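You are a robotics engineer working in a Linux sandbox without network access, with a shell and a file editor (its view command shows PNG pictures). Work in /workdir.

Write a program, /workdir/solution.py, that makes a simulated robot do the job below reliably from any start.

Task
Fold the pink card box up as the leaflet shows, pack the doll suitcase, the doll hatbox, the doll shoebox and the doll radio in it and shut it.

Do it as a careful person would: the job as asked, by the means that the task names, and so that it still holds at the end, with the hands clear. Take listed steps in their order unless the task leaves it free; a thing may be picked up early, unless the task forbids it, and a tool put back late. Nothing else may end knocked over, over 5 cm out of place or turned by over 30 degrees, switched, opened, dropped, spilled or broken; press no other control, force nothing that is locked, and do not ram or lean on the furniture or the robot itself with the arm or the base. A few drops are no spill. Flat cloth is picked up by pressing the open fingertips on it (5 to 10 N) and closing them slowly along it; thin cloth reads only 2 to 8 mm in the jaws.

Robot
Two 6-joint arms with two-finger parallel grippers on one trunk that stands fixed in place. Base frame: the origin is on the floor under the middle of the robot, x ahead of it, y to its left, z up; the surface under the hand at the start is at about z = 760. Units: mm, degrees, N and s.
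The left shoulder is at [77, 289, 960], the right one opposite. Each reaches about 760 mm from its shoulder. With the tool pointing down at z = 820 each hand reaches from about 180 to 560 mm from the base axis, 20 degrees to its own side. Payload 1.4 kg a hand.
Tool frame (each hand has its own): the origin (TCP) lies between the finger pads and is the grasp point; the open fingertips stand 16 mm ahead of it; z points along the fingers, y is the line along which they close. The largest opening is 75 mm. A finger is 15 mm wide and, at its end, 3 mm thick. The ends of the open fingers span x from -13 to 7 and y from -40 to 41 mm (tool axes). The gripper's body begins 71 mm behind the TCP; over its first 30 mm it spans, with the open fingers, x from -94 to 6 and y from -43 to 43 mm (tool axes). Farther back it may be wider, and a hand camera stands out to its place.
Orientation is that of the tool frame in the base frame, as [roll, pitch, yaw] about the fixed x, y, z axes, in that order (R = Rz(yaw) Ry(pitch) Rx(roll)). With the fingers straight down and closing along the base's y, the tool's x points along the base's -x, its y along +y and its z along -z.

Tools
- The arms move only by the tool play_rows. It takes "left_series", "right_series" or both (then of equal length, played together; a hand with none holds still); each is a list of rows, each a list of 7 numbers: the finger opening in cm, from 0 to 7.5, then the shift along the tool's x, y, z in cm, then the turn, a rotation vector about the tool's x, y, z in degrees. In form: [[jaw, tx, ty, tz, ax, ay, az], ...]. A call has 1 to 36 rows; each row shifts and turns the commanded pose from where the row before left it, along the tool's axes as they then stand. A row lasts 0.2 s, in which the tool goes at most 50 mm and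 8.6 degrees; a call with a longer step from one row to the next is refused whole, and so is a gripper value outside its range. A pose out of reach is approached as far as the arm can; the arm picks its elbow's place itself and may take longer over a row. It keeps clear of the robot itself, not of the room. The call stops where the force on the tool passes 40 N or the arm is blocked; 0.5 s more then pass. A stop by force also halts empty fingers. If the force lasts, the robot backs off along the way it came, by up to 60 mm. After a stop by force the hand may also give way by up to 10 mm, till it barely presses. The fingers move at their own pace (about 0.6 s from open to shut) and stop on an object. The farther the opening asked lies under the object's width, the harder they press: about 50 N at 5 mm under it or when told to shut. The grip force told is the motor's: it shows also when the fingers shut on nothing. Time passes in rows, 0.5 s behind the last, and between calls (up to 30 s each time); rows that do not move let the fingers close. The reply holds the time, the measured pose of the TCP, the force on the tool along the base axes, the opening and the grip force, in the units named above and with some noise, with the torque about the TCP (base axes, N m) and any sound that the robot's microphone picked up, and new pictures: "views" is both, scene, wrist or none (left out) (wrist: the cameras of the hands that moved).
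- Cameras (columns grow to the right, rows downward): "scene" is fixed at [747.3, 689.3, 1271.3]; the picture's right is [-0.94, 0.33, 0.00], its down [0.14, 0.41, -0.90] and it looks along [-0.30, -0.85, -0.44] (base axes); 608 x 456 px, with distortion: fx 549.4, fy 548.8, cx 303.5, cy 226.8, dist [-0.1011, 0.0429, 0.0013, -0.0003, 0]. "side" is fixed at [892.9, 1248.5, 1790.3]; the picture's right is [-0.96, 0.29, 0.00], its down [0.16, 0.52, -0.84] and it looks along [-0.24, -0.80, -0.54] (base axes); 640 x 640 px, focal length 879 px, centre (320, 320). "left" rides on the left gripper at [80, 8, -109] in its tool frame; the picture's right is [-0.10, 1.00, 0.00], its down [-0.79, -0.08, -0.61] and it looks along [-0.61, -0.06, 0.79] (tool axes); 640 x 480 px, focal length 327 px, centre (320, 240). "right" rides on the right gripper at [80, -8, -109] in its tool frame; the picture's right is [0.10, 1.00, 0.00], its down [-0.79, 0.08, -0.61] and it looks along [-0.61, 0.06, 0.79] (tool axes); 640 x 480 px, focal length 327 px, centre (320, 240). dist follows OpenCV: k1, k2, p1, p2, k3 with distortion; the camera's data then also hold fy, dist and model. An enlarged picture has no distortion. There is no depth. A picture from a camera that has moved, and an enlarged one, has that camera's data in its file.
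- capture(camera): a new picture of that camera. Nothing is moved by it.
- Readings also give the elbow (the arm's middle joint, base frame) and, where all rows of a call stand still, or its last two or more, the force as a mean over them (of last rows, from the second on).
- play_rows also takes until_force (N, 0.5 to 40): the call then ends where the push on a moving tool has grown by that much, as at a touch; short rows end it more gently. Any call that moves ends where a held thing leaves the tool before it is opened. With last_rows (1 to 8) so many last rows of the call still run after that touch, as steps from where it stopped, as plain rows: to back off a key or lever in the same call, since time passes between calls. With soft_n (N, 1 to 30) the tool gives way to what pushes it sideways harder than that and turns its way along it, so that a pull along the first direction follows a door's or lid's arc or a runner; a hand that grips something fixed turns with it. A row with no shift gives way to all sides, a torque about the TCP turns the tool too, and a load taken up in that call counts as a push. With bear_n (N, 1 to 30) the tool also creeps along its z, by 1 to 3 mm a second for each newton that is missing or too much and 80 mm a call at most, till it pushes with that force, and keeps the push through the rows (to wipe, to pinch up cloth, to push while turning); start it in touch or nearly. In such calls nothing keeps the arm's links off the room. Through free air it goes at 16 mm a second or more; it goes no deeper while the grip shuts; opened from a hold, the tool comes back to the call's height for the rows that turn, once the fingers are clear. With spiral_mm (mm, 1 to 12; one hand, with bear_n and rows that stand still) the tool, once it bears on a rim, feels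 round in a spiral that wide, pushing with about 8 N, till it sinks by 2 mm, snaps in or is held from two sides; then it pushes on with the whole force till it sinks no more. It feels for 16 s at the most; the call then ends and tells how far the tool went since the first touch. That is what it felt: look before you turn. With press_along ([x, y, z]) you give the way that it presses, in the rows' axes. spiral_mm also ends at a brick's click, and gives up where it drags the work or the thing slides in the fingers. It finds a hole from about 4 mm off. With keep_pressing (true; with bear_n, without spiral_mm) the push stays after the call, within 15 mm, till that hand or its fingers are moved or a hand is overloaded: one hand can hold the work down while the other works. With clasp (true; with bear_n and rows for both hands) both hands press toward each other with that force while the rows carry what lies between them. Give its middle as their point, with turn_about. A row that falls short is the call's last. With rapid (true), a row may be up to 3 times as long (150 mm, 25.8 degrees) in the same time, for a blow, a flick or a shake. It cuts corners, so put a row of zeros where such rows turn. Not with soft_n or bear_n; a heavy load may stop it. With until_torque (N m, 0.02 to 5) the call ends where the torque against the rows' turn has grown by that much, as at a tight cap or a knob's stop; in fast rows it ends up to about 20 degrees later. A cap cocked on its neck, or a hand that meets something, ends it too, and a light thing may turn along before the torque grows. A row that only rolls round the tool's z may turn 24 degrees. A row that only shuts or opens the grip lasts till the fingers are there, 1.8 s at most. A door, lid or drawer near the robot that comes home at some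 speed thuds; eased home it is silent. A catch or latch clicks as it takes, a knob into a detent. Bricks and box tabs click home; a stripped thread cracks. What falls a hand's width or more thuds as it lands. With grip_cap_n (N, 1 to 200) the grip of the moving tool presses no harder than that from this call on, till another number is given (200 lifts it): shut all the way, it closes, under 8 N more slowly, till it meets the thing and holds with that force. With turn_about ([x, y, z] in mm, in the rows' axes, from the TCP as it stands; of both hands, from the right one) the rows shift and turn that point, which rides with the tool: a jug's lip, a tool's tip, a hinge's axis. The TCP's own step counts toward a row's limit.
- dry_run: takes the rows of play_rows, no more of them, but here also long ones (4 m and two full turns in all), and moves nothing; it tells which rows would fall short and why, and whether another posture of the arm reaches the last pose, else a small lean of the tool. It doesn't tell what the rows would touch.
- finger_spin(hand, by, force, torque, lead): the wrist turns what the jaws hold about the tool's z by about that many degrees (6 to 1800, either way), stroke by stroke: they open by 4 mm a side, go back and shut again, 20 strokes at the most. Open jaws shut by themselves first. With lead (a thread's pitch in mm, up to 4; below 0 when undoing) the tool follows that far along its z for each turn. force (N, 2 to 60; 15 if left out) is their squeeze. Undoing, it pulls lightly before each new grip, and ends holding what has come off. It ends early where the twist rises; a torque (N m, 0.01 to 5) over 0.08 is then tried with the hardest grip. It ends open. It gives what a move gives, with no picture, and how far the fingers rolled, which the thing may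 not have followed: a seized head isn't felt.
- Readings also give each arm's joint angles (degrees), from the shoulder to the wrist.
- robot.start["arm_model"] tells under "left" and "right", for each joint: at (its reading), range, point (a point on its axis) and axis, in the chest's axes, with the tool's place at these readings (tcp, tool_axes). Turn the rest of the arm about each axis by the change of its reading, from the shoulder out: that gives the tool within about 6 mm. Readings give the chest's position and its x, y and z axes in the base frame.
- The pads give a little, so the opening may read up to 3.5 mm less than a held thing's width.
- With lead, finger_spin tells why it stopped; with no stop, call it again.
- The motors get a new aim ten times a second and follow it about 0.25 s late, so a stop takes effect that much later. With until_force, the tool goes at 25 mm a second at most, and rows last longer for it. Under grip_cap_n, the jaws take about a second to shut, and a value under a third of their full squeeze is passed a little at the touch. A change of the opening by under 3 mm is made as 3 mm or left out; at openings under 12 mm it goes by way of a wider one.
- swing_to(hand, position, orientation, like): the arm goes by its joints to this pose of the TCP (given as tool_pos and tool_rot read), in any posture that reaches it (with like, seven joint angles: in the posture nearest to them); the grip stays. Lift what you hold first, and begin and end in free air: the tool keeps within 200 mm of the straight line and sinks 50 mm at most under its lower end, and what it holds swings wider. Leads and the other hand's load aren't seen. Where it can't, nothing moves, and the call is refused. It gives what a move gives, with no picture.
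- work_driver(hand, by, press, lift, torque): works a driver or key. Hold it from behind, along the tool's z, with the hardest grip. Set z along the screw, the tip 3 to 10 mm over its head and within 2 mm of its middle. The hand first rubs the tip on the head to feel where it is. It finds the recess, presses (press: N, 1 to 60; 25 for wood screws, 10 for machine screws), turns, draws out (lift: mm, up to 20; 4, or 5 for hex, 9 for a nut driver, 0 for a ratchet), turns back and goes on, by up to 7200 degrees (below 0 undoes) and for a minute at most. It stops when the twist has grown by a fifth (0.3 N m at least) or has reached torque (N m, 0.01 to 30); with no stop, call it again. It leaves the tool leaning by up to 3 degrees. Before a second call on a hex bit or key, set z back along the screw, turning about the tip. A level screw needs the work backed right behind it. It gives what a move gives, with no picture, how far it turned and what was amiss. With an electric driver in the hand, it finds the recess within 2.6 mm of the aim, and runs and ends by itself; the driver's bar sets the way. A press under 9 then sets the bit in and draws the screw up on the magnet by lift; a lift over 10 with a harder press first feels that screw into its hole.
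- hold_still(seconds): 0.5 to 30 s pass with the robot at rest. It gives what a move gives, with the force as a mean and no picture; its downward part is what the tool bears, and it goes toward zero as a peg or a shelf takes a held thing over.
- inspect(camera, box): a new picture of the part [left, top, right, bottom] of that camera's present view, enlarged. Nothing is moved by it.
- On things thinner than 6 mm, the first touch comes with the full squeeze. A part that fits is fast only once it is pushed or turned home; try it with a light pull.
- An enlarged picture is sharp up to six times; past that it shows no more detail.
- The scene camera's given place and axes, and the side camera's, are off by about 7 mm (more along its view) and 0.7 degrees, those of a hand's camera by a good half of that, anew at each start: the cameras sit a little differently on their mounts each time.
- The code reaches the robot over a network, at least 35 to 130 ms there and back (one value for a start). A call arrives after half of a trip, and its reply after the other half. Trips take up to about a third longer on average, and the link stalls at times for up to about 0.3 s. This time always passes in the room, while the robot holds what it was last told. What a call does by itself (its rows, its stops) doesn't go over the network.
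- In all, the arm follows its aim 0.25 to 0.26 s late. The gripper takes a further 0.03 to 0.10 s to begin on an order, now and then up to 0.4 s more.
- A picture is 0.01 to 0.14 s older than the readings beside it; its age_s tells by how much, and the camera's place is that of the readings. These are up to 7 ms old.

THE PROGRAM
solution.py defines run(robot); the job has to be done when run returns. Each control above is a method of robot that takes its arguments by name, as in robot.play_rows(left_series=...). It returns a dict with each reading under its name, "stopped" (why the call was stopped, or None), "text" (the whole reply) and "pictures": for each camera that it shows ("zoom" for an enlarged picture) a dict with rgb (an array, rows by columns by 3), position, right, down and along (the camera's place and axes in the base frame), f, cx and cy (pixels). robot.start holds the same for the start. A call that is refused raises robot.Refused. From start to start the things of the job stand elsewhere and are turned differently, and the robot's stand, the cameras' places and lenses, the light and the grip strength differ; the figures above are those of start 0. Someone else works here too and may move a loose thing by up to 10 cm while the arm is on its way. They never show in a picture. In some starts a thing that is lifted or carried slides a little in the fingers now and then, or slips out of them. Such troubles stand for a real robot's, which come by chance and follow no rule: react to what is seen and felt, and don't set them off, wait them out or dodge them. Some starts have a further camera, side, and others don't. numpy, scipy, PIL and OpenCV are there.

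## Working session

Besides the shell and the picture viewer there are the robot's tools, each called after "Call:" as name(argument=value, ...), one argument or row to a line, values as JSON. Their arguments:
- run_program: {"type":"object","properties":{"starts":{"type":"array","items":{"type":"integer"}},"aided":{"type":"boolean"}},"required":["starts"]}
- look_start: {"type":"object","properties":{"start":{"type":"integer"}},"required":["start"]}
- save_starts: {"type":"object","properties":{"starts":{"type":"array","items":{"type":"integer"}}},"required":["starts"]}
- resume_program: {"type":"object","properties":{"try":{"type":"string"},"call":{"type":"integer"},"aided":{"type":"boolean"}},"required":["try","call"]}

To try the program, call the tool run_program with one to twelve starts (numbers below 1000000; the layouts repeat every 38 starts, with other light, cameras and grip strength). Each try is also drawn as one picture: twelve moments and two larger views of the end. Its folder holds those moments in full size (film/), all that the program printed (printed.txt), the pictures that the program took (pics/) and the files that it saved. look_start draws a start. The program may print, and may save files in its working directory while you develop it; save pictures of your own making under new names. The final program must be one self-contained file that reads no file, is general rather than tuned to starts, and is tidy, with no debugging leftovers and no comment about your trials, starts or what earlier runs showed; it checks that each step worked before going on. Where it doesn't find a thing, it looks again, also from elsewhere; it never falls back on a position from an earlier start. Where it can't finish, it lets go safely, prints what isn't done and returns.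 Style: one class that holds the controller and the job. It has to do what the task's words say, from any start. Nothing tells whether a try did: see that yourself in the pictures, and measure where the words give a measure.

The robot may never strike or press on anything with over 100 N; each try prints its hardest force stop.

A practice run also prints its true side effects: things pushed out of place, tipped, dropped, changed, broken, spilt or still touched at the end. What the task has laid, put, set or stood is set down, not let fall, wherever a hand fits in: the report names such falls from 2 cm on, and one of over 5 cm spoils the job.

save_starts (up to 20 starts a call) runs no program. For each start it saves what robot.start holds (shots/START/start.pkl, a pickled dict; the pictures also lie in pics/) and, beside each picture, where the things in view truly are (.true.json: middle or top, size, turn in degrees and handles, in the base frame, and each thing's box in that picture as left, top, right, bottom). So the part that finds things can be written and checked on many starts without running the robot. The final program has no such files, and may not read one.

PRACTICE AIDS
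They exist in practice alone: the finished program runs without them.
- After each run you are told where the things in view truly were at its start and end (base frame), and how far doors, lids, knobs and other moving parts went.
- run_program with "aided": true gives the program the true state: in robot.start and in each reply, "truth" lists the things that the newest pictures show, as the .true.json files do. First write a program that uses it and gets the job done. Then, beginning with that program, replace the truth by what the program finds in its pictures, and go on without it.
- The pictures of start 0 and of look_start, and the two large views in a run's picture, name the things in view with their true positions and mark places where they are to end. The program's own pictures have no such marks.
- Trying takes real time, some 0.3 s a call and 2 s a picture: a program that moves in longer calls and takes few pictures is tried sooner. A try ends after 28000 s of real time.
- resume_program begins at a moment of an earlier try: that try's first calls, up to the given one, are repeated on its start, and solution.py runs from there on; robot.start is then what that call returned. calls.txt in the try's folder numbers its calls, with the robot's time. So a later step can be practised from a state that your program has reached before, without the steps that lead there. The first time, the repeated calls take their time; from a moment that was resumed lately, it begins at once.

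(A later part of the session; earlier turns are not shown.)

View /workdir/m1.png

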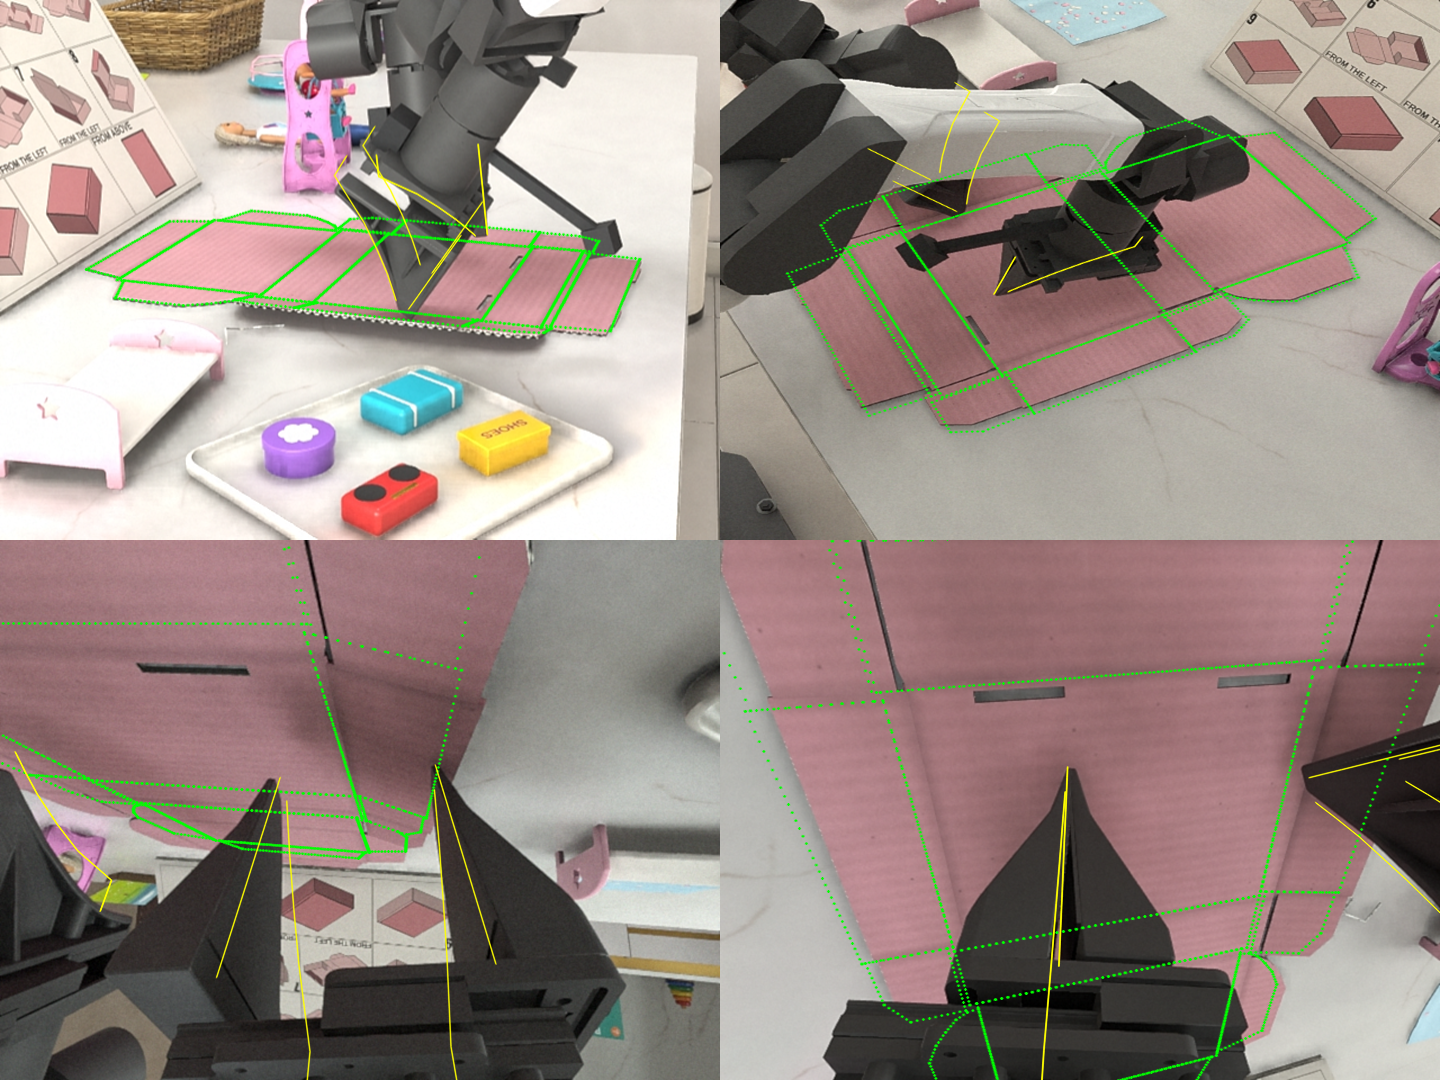

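```bash
cd /workdir; ls; ls src dev | head -150; wc -l src/*.py | tail -40
```

```text
dev
m1.png
m2.png
pics
runs
shots
solution.py
src
start0
dev:
_all.py
b_core_old1.py
b_core_old5.py
base0.py
base1.py
c_job_old.py
c_job_old10.py
c_job_old2.py
c_job_old3.py
c_job_old4.py
c_job_old5.py
c_job_old6.py
c_job_old9.py
cal_009_start25.pkl
cal_009_start34.pkl
d_dev_old1.py
e1.py
e2.py
e3.py
e4.py
ed.py
kin.py
lg.py
lib.py
lk.py
maps
maps.py
mkmaps.py
mont.py
mosaic.png
o.txt
off.py
off_old.py
offall.sh
offsum.py
sv.py
t1.py
t10.py
t11.py
t12.py
t2.py
t20.py
t21.py
t22.py
t23.py
t3.py
t30.py
t31.py
t32.py
t33.py
t34.py
t35.py
t36.py
t37.py
t38.py
t39.py
t4.py
t40.py
t41.py
t42.py
t43.py
t44.py
t45.py
t46.py
t47.py
t48.py
t49.py
t5.py
t50.py
t51.py
t52.py
t53.py
t54.py
t55.py
t56.py
t57.py
t58.py
t59.py
t6.py
t60.py
t61.py
t62.py
t63.py
t64.py
t65.py
t66.py
t67.py
t7.py
t8.py
t9.py
util.py
vis.py

src:
a_geom.py
b_core.py
c_job.py
d_dev.py
e1.py
e10.py
e11.py
e12.py
e13.py
e14.py
e15.py
e16.py
e17.py
e18.py
e19.py
e2.py
e20.py
e21.py
e3.py
e4.py
e5.py
e6.py
e7.py
e8.py
e9.py
mk.sh
   498 src/a_geom.py
   661 src/b_core.py
   891 src/c_job.py
   125 src/d_dev.py
    15 src/e1.py
    10 src/e10.py
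     6 src/e11.py
    16 src/e12.py
     8 src/e13.py
    39 src/e14.py
    27 src/e15.py
    14 src/e16.py
     6 src/e17.py
    15 src/e18.py
     4 src/e19.py
    43 src/e2.py
    23 src/e20.py
    13 src/e21.py
    28 src/e3.py
    30 src/e4.py
    16 src/e5.py
    16 src/e6.py
    13 src/e7.py
    15 src/e8.py
     6 src/e9.py
  2538 total
```

```bash
cd /workdir/src; cat a_geom.py
```

```text
"""Folds the pink card box, packs the four doll things in it and shuts it.

Lengths are in mm, angles in degrees. The box frame has its origin on the table under the middle of the
box's bottom, x to the box's right, y toward its lid and z up.
"""
from contextlib import suppress
from copy import copy
from functools import lru_cache, reduce
from itertools import permutations, product
from types import SimpleNamespace

import cv2
import numpy as np
from scipy import ndimage
from scipy.spatial.transform import Rotation

TABLE = 760.0
X, Y, Z = np.eye(3)


def turn(vector):
    """Rotation matrices of rotation vectors."""
    vector = np.asarray(vector, float)
    return Rotation.from_rotvec(vector.reshape(-1, 3), degrees=True).as_matrix().reshape(vector.shape + (3,))


def about(axis, angle):
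    """Rotation matrices of angles about one axis."""
    cross = np.cross(np.eye(3), axis)
    return np.eye(3) + np.multiply.outer(sin(angle), cross) + np.multiply.outer(1 - cos(angle), cross @ cross)


def turn_of(matrix):
    return Rotation.from_matrix(matrix).as_rotvec(degrees=True)


def apply(matrix, vector):
    return (matrix @ np.asarray(vector, float)[..., None])[..., 0]


def unit(vector):
    return vector / np.maximum(np.linalg.norm(vector, axis=-1, keepdims=True), 1e-9)


def sin(angle):
    return np.sin(np.radians(angle))


def cos(angle):
    return np.cos(np.radians(angle))


def atan2(y, x):
    return np.degrees(np.arctan2(y, x))


def acos(value):
    return np.degrees(np.arccos(np.clip(value, -1, 1)))


def varied(move, **changes):
    return SimpleNamespace(**vars(move) | changes)


def variant(move, number):
    """One of a move's variants."""
    return varied(move, **{name: value[number] for name, value in vars(move).items()
                           if isinstance(value, np.ndarray) and len(value) == len(move.merit)})


# ---------------------------------------------------------------- the arms

SIDE = {'left': 1, 'right': -1}
OTHER = {'left': 'right', 'right': 'left'}
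LIMITS = np.array([[-148, 173], [-88, 118], [2, 175], [-88, 88], [2, 178], [-118, 118.]])
FLANGE = np.array([[0, 0, 1], [0, 1, 0], [-1, 0, 0.]])
DOWN = np.diag([-1., 1, -1])
UPPER, FORE, WRIST, HAND = 264.0, 252.24, 74.0, np.array([44, 0, 166.3])
FORE_BEND, TIP = 13.76, np.array([.75, 0, 15.5])
STIFFNESS = np.array([80, 80, 80, 10, 10, 10.])
MOUNT = {hand: (np.array([[-.0976 * s, .9952, 0], [-.787, -.0772 * s, -.6122], [-.6093, -.0597 * s, .7907]]).T,
                np.array([80, 7.8 * s, -109.4])) for hand, s in SIDE.items()}


def arm_foot(hand):
    return np.array([60, 300. * SIDE[hand], 960])


def chain(hand, q):
    """The tool's place and axes, and a point on and the direction of each joint's axis."""
    q, s = np.asarray(q, float), SIDE[hand]
    plane = about(Z, -s * q[..., 0])
    out, across = plane[..., 0], plane[..., 1]
    slope = q[..., 1] + q[..., 2] - 90
    pitch = slope + q[..., 3]
    points = [arm_foot(hand) + 0 * out]
    for length, dip in ((20, 0 * slope), (UPPER, q[..., 1] - 90), (FORE, slope - FORE_BEND), (WRIST, pitch)):
        points.append(points[-1] + length * (cos(dip)[..., None] * out - sin(dip)[..., None] * Z))
    wrist = plane @ about(Y, pitch)
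    axes = wrist @ about(Z, s * (q[..., 4] - 90)) @ about(X, -s * q[..., 5]) @ FLANGE
    directions = [-s * plane[..., 2], across, across, across, s * wrist[..., 2], -s * axes[..., 2]]
    return points[-1] + axes @ HAND, axes, np.stack(points + points[-1:], -2), np.stack(directions, -2)


def forward(hand, q):
    return chain(hand, q)[:2]


def inverse(hand, place, axes):
    """Joint angles for tool poses, and how far they stay inside the arm's reach and limits."""
    s = SIDE[hand]
    wrist = place - axes @ HAND - arm_foot(hand)
    far = np.hypot(wrist[..., 0], wrist[..., 1])
    east, north = wrist[..., :1] / far[..., None], wrist[..., 1:2] / far[..., None]
    out, across, up = east * axes[..., 0, :] + north * axes[..., 1, :], east * axes[..., 1, :] - north * axes[..., 0, :], axes[..., 2, :]
    level = np.hypot(out[..., 2], up[..., 2]) + 1e-9
    ahead, down = out[..., 2] / level, -up[..., 2] / level
    r, z = far - 20 - WRIST * ahead, wrist[..., 2] + WRIST * down
    span = np.hypot(r, z)
    elbow = 180 + FORE_BEND - acos((UPPER ** 2 + FORE ** 2 - span ** 2) / (2 * UPPER * FORE))
    shoulder = 90 - atan2(z, r) - acos((UPPER ** 2 + span ** 2 - FORE ** 2) / (2 * UPPER * span))
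    roll = atan2(across[..., 0] / level, -down * out[..., 0] - ahead * up[..., 0])
    q = np.stack([-s * atan2(wrist[..., 1], wrist[..., 0]), shoulder, elbow, atan2(down, ahead) - shoulder - elbow + 90,
                  90 + s * atan2(across[..., 2], level), -s * roll], -1)
    room = np.minimum(q - LIMITS[:, 0], LIMITS[:, 1] - q).min(-1)
    return q, np.minimum(room, UPPER + FORE - span)


def jacobian(hand, q, point):
    """Metres that a point of the tool goes for a radian of each joint."""
    _, _, points, directions = chain(hand, q)
    return np.cross(directions, point - points) / 1000


def finger_points(side, opening):
    """Corners of slices through one finger, in the tool frame."""
    slices = ((15.5, -5, 2.2), (8, -13, 3.6), (0, -22, 5), (-13, -39, 7), (-26, -58, 12), (-45, -95, 20), (-65, -95, 23))
    return np.array([[[x, side * (opening / 2 + y), z] for x, y in ((6.5, 0), (6.5, thick), (back, thick), (back, 0))]
                     for z, back, thick in slices])


def finger_tip(side, opening):
    return TIP + np.multiply.outer(side * opening / 2, Y)


@lru_cache(64)
def hand_balls(opening):
    """Balls [x, y, z, radius] that outline the hand, in the tool frame."""
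    balls = []
    for side in (1, -1):
        slices = finger_points(side, opening)
        for upper, lower in zip(slices[:-1], slices[1:]):
            for u in (0, .5):
                a, b, c, d = upper + u * (lower - upper)
                count = int((a[0] - d[0]) / 9) + 2
                balls += [[*p, 0] for p in np.r_[np.linspace(a, d, count), np.linspace(b, c, count)]]
    balls += [[x, y, -80, 15] for x in np.linspace(-82, -8, 5) for y in np.linspace(-30, 30, 4)]
    balls += [[-44, 0, z, 33] for z in (-110, -135, -166)]
    balls += [[x, 0, -124, 14] for x in (0, 20, 40, 60)] + [[90, 0, -117, 27]]
    return np.array(balls)


def link_balls(points, directions, side):
    """Balls that outline the wrist with its motor, the forearm and the upper arm."""
    shares = [(3, 0, 42), (3, .5, 38), (3, 1, 38)] + [(k, u, 44) for k in (1, 2) for u in (.4, .6, .8)] + \
             [(2, 0, 52), (2, .2, 50)]
    centres = [points[..., k, :] * (1 - u) + points[..., k + 1, :] * u for k, u, _ in shares]
    centres += [points[..., 4, :] + side * out * directions[..., 4, :] for out in (45, 70)]
    return np.stack(centres, -2), np.array([radius for _, _, radius in shares] + [38, 38.])


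def foremost(axes, direction, depth=99.):
    """The point of a finger's pad that lies farthest in a direction, among those near its lowest point."""
    x, z = [6.5, 6.5, -5, -13, -22, -39], [-20, 15.5, 15.5, 8, 0, -13]
    share = np.linspace(0, 5, 61)
    outline = np.c_[np.interp(share, range(6), x), 0 * share, np.interp(share, range(6), z)]
    placed = outline @ np.swapaxes(axes, -1, -2)
    near = placed[..., 2] <= placed[..., 2].min(-1, keepdims=True) + depth
    return outline[np.where(near, placed @ direction, -np.inf).argmax(-1)]


# The largest parts of a hand, for rough checks: [x, y, z, radius].
BULK = np.array([[-44, 0, -90, 55], [90, 0, -117, 37], [-44, 0, -170, 50], [-40, 0, -35, 20]])
# How far each ball of an arm may be off when the fingertips are where they should be.
LOOSE = np.r_[np.clip(.06 * (15.5 - hand_balls(0)[:, 2]), 0, 8), [8] * 13]


# ---------------------------------------------------------------- the box

def box_panels():
    """name: parent, a point on the crease, its direction, the outline (anticlockwise), its cut edges."""
    def mirror(outline):
        return [(-x, y) for x, y in outline][::-1]

    def both(half):
        return half + mirror(half)

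    panels = {
        'base': (None, (0, 0), (1, 0), both([(96.5, -71.5), (96.5, 71.5)]), []),
        'front': ('base', (0, -71.5), (-1, 0), both([(98, -119.5), (98, -71.5)]), [0, 2]),
        'top': ('front', (0, -119.5), (-1, 0), both([(93.5, -126.4), (93.5, -119.5)]), []),
        'inner': ('top', (0, -126.4), (-1, 0), both([(90.4, -172.9), (93.5, -126.4)]), [0, 2]),
        'back': ('base', (0, 71.5), (1, 0), both([(96.3, 71.5), (96.3, 119.5)]), [0, 2]),
        'lid': ('back', (0, 119.5), (1, 0), both([(92, 119.5), (92, 253.2)]), []),
        'flap': ('lid', (0, 253.2), (1, 0), both([(87, 253.2), (75.3, 293.5)]), [0, 1, 2])}
    for tag, s in (('R', 1), ('L', -1)):
        for name, parent, point, axis, outline, cuts in (
                ('side', 'base', (96.5, 0), (0, -1), [(96.5, -68.3), (144.6, -68.3), (144.6, 68.3), (96.5, 68.3)], [1]),
                ('ear', 'side' + tag, (0, -68.3), (-1, 0),
                 [(99.6, -68.3), (99.6, -128.3), (132.8, -128.3), (142.9, -108), (142.9, -68.3)], [0, 1, 2, 3]),
                ('rear', 'side' + tag, (0, 68.3), (1, 0),
                 [(99.6, 68.3), (142.9, 68.3), (142.9, 104), (132.8, 124), (99.6, 124)], [1, 2, 3, 4]),
                ('wing', 'lid', (92, 0), (0, -1),
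                 [(92, 125), (99, 126), (107, 131), (115.5, 141), (124, 153), (132, 170), (132, 231.4), (92, 247)],
                 [1, 2, 3, 4, 5, 6])):
            if s < 0:
                outline, cuts = mirror(outline), [(len(outline) - 2 - i) % len(outline) for i in cuts]
            panels[name + tag] = (parent, (s * point[0], point[1]), (axis[0], s * axis[1]), outline, cuts)
    return {name: (parent, np.array([*point, 1.5]), np.array([*axis, 0.]), np.array(outline, float), cuts)
            for name, (parent, point, axis, outline, cuts) in panels.items()}


PANELS = box_panels()
NAMES = list(PANELS)
NUMBER = {name: k for k, name in enumerate(NAMES)}
TORQUE = 190.0  # N mm that it takes to fold a long crease
MIDDLE, RIM = ((-60, -55), (60, 55)), ((-30, -68), (30, -67))


def carriers(name):
    """The panels whose creases move this one."""
    return [name] + carriers(PANELS[name][0]) if PANELS[name][0] else []


CARRIED = np.array([[other in carriers(name) for other in NAMES] for name in NAMES])


def panel_frames(angles):
    """Turn and shift that take each panel from the flat blank to its place in the box frame."""
    turns = turn(np.array([panel[2] for panel in PANELS.values()]) * np.asarray(angles)[:, None])
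    axes, shifts = [np.eye(3)], [np.zeros(3)]
    for k, (parent, point, *_) in list(enumerate(PANELS.values()))[1:]:
        axes.append(axes[NUMBER[parent]] @ turns[k])
        shifts.append(axes[NUMBER[parent]] @ (point - turns[k] @ point) + shifts[NUMBER[parent]])
    return np.array(axes), np.array(shifts)


def edge_samples(step=4):
    """Rows [panel, x, y, outward x, outward y] along the blank's cut edges."""
    rows = []
    for k, (name, (_, _, _, outline, cuts)) in enumerate(PANELS.items()):
        edges = [(outline[i], outline[(i + 1) % len(outline)]) for i in cuts]
        if name == 'base':
            for x0, x1 in ((34.5, 71.1), (-71.1, -34.5)):
                edges += [((x0, -62.8), (x1, -62.8)), ((x1, -67.5), (x0, -67.5))]
        if name == 'inner':
            edges += [((x0, y), (x1, y)) for x0, x1, y in ((-90.4, -71, -172.9), (-68, -38, -175.7), (-35, 35, -172.9),
                                                           (38, 68, -175.7), (71, 90.4, -172.9))]
        for a, b in np.array(edges, float).reshape(-1, 2, 2):
            count, along = max(1, int(np.linalg.norm(b - a) / step)), unit(b - a)
            rows += [[k, *(a + (b - a) * (i + .5) / count), along[1], -along[0]] for i in range(count)]
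    return np.array(rows)


EDGES = edge_samples()


def outside(name, flat):
    """How far points of the flat blank lie outside a panel's outline (below zero: inside)."""
    outline = PANELS[name][3]
    along = unit(np.roll(outline, -1, 0) - outline)
    normals = np.c_[along[:, 1], -along[:, 0]]
    return (flat[..., :2] @ normals.T - (outline * normals).sum(1)).max(-1)


def card_samples(step=18):
    """Rows [panel, x, y] spread over the blank."""
    rows = []
    for k, (name, (*_, outline, _)) in enumerate(PANELS.items()):
        lines = [np.linspace(low, high, int((high - low) / step) + 2) for low, high in zip(outline.min(0), outline.max(0))]
        grid = np.array(list(product(*lines)))
        rows += [[k, *point] for point in (*grid[outside(name, grid) < .1], *outline)]
    return np.unique(rows, axis=0)


CARD = card_samples()


def card_points(frames):
    k = CARD[:, 0].astype(int)
    return apply(frames[0][k], np.c_[CARD[:, 1:], 0 * k + 1.5]) + frames[1][k]


def tilted(frames, angle):
    """The panels' frames when the box rides on its front edge."""
    swing, edge = about(X, angle), -73 * Y
    return swing @ frames[0], (frames[1] - edge) @ swing.T + edge


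def panel_gap(frames, name, points):
    """Distance of points of the box frame from a panel."""
    k = NUMBER[name]
    flat = (points - frames[1][k]) @ frames[0][k]
    beside, above = outside(name, flat), abs(flat[..., 2] - 1.5) - 1.5
    return np.hypot(np.maximum(beside, 0), np.maximum(above, 0)) + np.minimum(np.maximum(beside, above), 0)


def card_between(frames, eye, points, own, upto=.995):
    """Whether the ray from the eye to each point meets a panel other than its own."""
    met = np.zeros(len(points), bool)
    for k, name in enumerate(NAMES):
        start = (eye - frames[1][k]) @ frames[0][k]
        ray = (points - eye) @ frames[0][k]
        share = (1.5 - start[2]) / np.where(abs(ray[:, 2]) < 1e-9, 1e-9, ray[:, 2])
        met |= (outside(name, start + share[:, None] * ray) < 0) & (share > 0) & (share < upto) & (own != k)
    return met


# ---------------------------------------------------------------- the things to pack

# name: size and hue
ITEMS = {'suitcase': ((60, 42, 18), 180), 'hatbox': ((44, 44, 18), 275), 'shoebox': ((50, 30, 18), 48), 'radio': ((52, 30, 17), 0)}
STOWAGE = np.array([[-84, -54], [84, 62]])  # the part of the box's bottom that its wings and flap leave free


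def item_outline(name):
    """Points around an item's foot and top, from the middle of its foot."""
    angles = np.arange(0, 360, 15)
    ring = np.c_[cos(angles), sin(angles)]
    ring = ring if name == 'hatbox' else ring / abs(ring).max(1, keepdims=True)
    return np.array([[*point, z] for point in ring / 2 for z in (0, 1)]) * ITEMS[name][0]


def item_points(name, pose):
    """An item's outline in the base frame. Its pose is x, y, yaw and the height of its foot over the table."""
    return in_room(pose[None], item_outline(name))[0] + pose[3] * Z


# ---------------------------------------------------------------- the room

CELL, CORNER, CELLS = 5, np.array([0, -800, TABLE]), np.array([220, 290, 80])
GROUND = np.stack(np.meshgrid(*map(np.arange, CELLS[:2]), 0, indexing='ij'), -1)[:, :, 0] * CELL + CORNER
LEVELS = (0, 12, 25, 45, 70, 100, 140, 190, 250, 330)
BEAM, MAST = np.array([[-120, -435, 792], [178, 435, 862]]), 45
AFAR = np.min([np.linalg.norm(GROUND - arm_foot(hand), axis=-1) for hand in SIDE], 0)  # from the nearer arm's foot


def cells(points):
    """Indices of the room's grid for points of the base frame."""
    return tuple(np.clip((points[..., i] - CORNER[i]) / CELL + .5, 0, CELLS[i] - 1).astype(np.intp) for i in range(points.shape[-1]))


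def inside(mask):
    """How far each cell of the ground lies inside a mask."""
    return CELL * cv2.distanceTransform(np.uint8(mask), cv2.DIST_L2, 5).clip(0, 200)


def distance_field(heights):
    """Each cell's distance from the robot's beam and mast and from things of these heights on the table."""
    z = CELL * np.arange(CELLS[2], dtype=np.float32)
    beside = np.linalg.norm(GROUND[..., :2] - np.clip(GROUND[..., :2], *BEAM[:, :2]), axis=-1).astype(np.float32)
    squares = beside[..., None] ** 2 + np.float32(z - np.clip(z, *BEAM[:, 2] - TABLE)) ** 2
    squares = np.minimum(squares, np.float32(np.linalg.norm(GROUND[..., :2], axis=-1, keepdims=True) - MAST).clip(0) ** 2)
    for lower, upper in zip(LEVELS[:-1], LEVELS[1:]):
        squares = np.minimum(squares, inside(heights <= lower)[..., None] ** 2 + np.maximum(z - upper, 0) ** 2)
    return np.sqrt(squares)


def in_room(poses, points):
    """Where points of the box frame lie in the base frame, for each of many poses of the box."""
    places = np.tensordot(about(Z, poses[:, 2]), points, ([2], [-1]))
    return np.moveaxis(places, 1, -1) + np.c_[poses[:, :2], 0 * poses[:, 0] + TABLE].reshape(-1, *[1] * (points.ndim - 1), 3)


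# ---------------------------------------------------------------- pictures

def project(picture, points):
    """Pixels of points given in the camera's axes."""
    x, y = (points[..., i] / np.maximum(points[..., 2], 1) for i in (0, 1))
    if picture.get('dist') is not None:
        k1, k2, p1, p2, k3 = picture['dist']
        r2 = np.minimum(x * x + y * y, 1.5)
        gain = 1 + k1 * r2 + k2 * r2 ** 2 + k3 * r2 ** 3
        x, y = x * gain + 2 * p1 * x * y + p2 * (r2 + 2 * x * x), y * gain + p1 * (r2 + 2 * y * y) + 2 * p2 * x * y
    return np.stack([picture['f'] * x + picture['cx'], picture.get('fy', picture['f']) * y + picture['cy']], -1)


def told_camera(picture):
    u, _, v = np.linalg.svd(np.array([picture['right'], picture['down'], picture['along']], float).T)
    return u @ v, np.array(picture['position'], float)


def white_of(image):
    """The colour that grey things have in a picture."""
    light = image.max(2)
    greys = image[(np.ptp(image, axis=2) < .2 * light) & (light > 80) & (light < 250)]
    return np.median(greys / greys.mean(1, keepdims=True), 0) if len(greys) > 500 else np.ones(3, np.float32)


def card_colour(image):
    """Which pixels have the colour of the card."""
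    green, blue = (image[..., i] / np.maximum(image[..., 0], 1) for i in (1, 2))
    return (green > .45) & (green < .86) & (blue - green > -.03) & (blue - green < .15) & (image[..., 0] > 22)


def tinted(image, hue, card):
    """Which pixels have about this hue. Where the card shows, a red has to be stronger than its pink."""
    hues, strength, light = np.moveaxis(cv2.cvtColor(image, cv2.COLOR_RGB2HSV), -1, 0)
    return (abs((hues - hue + 180) % 360 - 180) < 17) & (strength > np.where(card * (hue < 20), .55, .2)) & (light > 35)


def disc(radius):
    return cv2.getStructuringElement(cv2.MORPH_ELLIPSE, (2 * radius + 1, 2 * radius + 1))


def grown(mask, *radii):
    """A mask or an image, widened by each of these radii in turn (below zero: narrowed)."""
    mask = np.float32(mask)
    for radius in radii:
        mask = (cv2.dilate if radius > 0 else cv2.erode)(mask, disc(abs(radius)))
    return mask


def lookup(view, image, points):
    """An image of a view's size, sampled where a grid of points of the base frame shows. Zero out of sight."""
    seen = (points - view.eye) @ view.axes
    pixels = np.where(seen[..., 2:] > 40, project(view.picture, seen), -9)
    return sample(cv2.copyMakeBorder(np.float32(image), 1, 1, 1, 1, cv2.BORDER_CONSTANT), pixels + 1)


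def silhouette(view, points, parts, shrink=1):
    """The pixels that some convex solids cover. Parts tells the solid that each point belongs to."""
    seen = (points - view.eye) @ view.axes
    pixels = np.int32(np.clip((project(view.picture, seen) + .5) / shrink - .5, -2000, 2000) * 16)
    mask = np.zeros(np.array(view.free.shape) // shrink, np.uint8)
    for part in np.unique(parts[seen[:, 2] > 15]):
        cv2.fillConvexPoly(mask, cv2.convexHull(pixels[(parts == part) & (seen[:, 2] > 15)]), 1, shift=4)
    return mask > 0


def weighed(view, votes, place, shrink):
    """A view in which each pixel's vote weighs as much as its area at a place."""
    size = np.array(view.free.shape[::-1]) // shrink
    weights = np.float32(votes * view.free)[:size[1] * shrink, :size[0] * shrink]
    area = (shrink * np.linalg.norm(view.eye - place) / view.picture['f']) ** 2
    return varied(view, shrink=shrink, weights=area * cv2.resize(weights, size.tolist(), interpolation=cv2.INTER_AREA))


def cover(views, points, parts):
    return sum(view.weights[silhouette(view, points, parts, view.shrink)].sum() for view in views)


def matches(views, masks):
    """For each cell of the ground, the share of the views that show it in their masks, a little above the table."""
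    seen, matching = np.moveaxis(sum(lookup(view, np.dstack([view.free, view.free & mask]), GROUND + 10 * Z)
                                     for view, mask in zip(views, masks)), -1, 0)
    return matching / (seen + .5)


def climb(score, start, steps, halvings):
    """The best score near a start, and where it is found."""
    value, place, steps = score(start), start, np.diag(steps)
    for _ in range(halvings + 1):
        old = None
        while old != value:
            old = value
            for step in (*steps, *-steps):
                value, place = max((value, place), (score(place + step), place + step), key=lambda pair: pair[0])
        steps = steps / 2
    return value, place


def sample(image, pixels):
    pixels = pixels.astype(np.float32)
    return cv2.remap(image, pixels[..., 0], pixels[..., 1], cv2.INTER_LINEAR, borderMode=cv2.BORDER_REPLICATE)


def fingertip(grey, guess, reach=30):
    """The pixel of a dark finger's apex near a guess, or None."""
    zoom, (x0, y0) = 4, (guess - reach).astype(int)
    grey = grey[y0:y0 + int(2.4 * reach), x0:x0 + 2 * reach].astype(np.float32)
    grey = cv2.GaussianBlur(cv2.resize(grey, None, fx=zoom, fy=zoom, interpolation=cv2.INTER_CUBIC), (0, 0), 2)
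    level = (np.percentile(grey, 2) + np.percentile(grey, 60)) / 2
    for _ in range(2):
        dark = cv2.morphologyEx((grey < level).astype(np.uint8), cv2.MORPH_OPEN, np.ones((9, 9), np.uint8))
        _, labels, stats, _ = cv2.connectedComponentsWithStats(dark)
        rooted = [k for k in np.unique(labels[-1]) if k]
        if not rooted:
            return None
        rows, columns = np.nonzero(labels == max(rooted, key=lambda k: stats[k, 4]))
        top = rows.min()
        if not 3 * zoom <= top < len(grey) - 6 * zoom:
            return None
        middle = columns[rows < top + 3 * zoom].mean()
        j = int(middle)
        level = (grey[top + 3 * zoom:top + 5 * zoom, j].mean()
                 + np.median(grey[max(0, top - 5 * zoom):top - 2 * zoom, max(0, j - 8):j + 8])) / 2
    return np.array([x0 + (middle + .5) / zoom - .5, y0 + top / zoom - .5])
```

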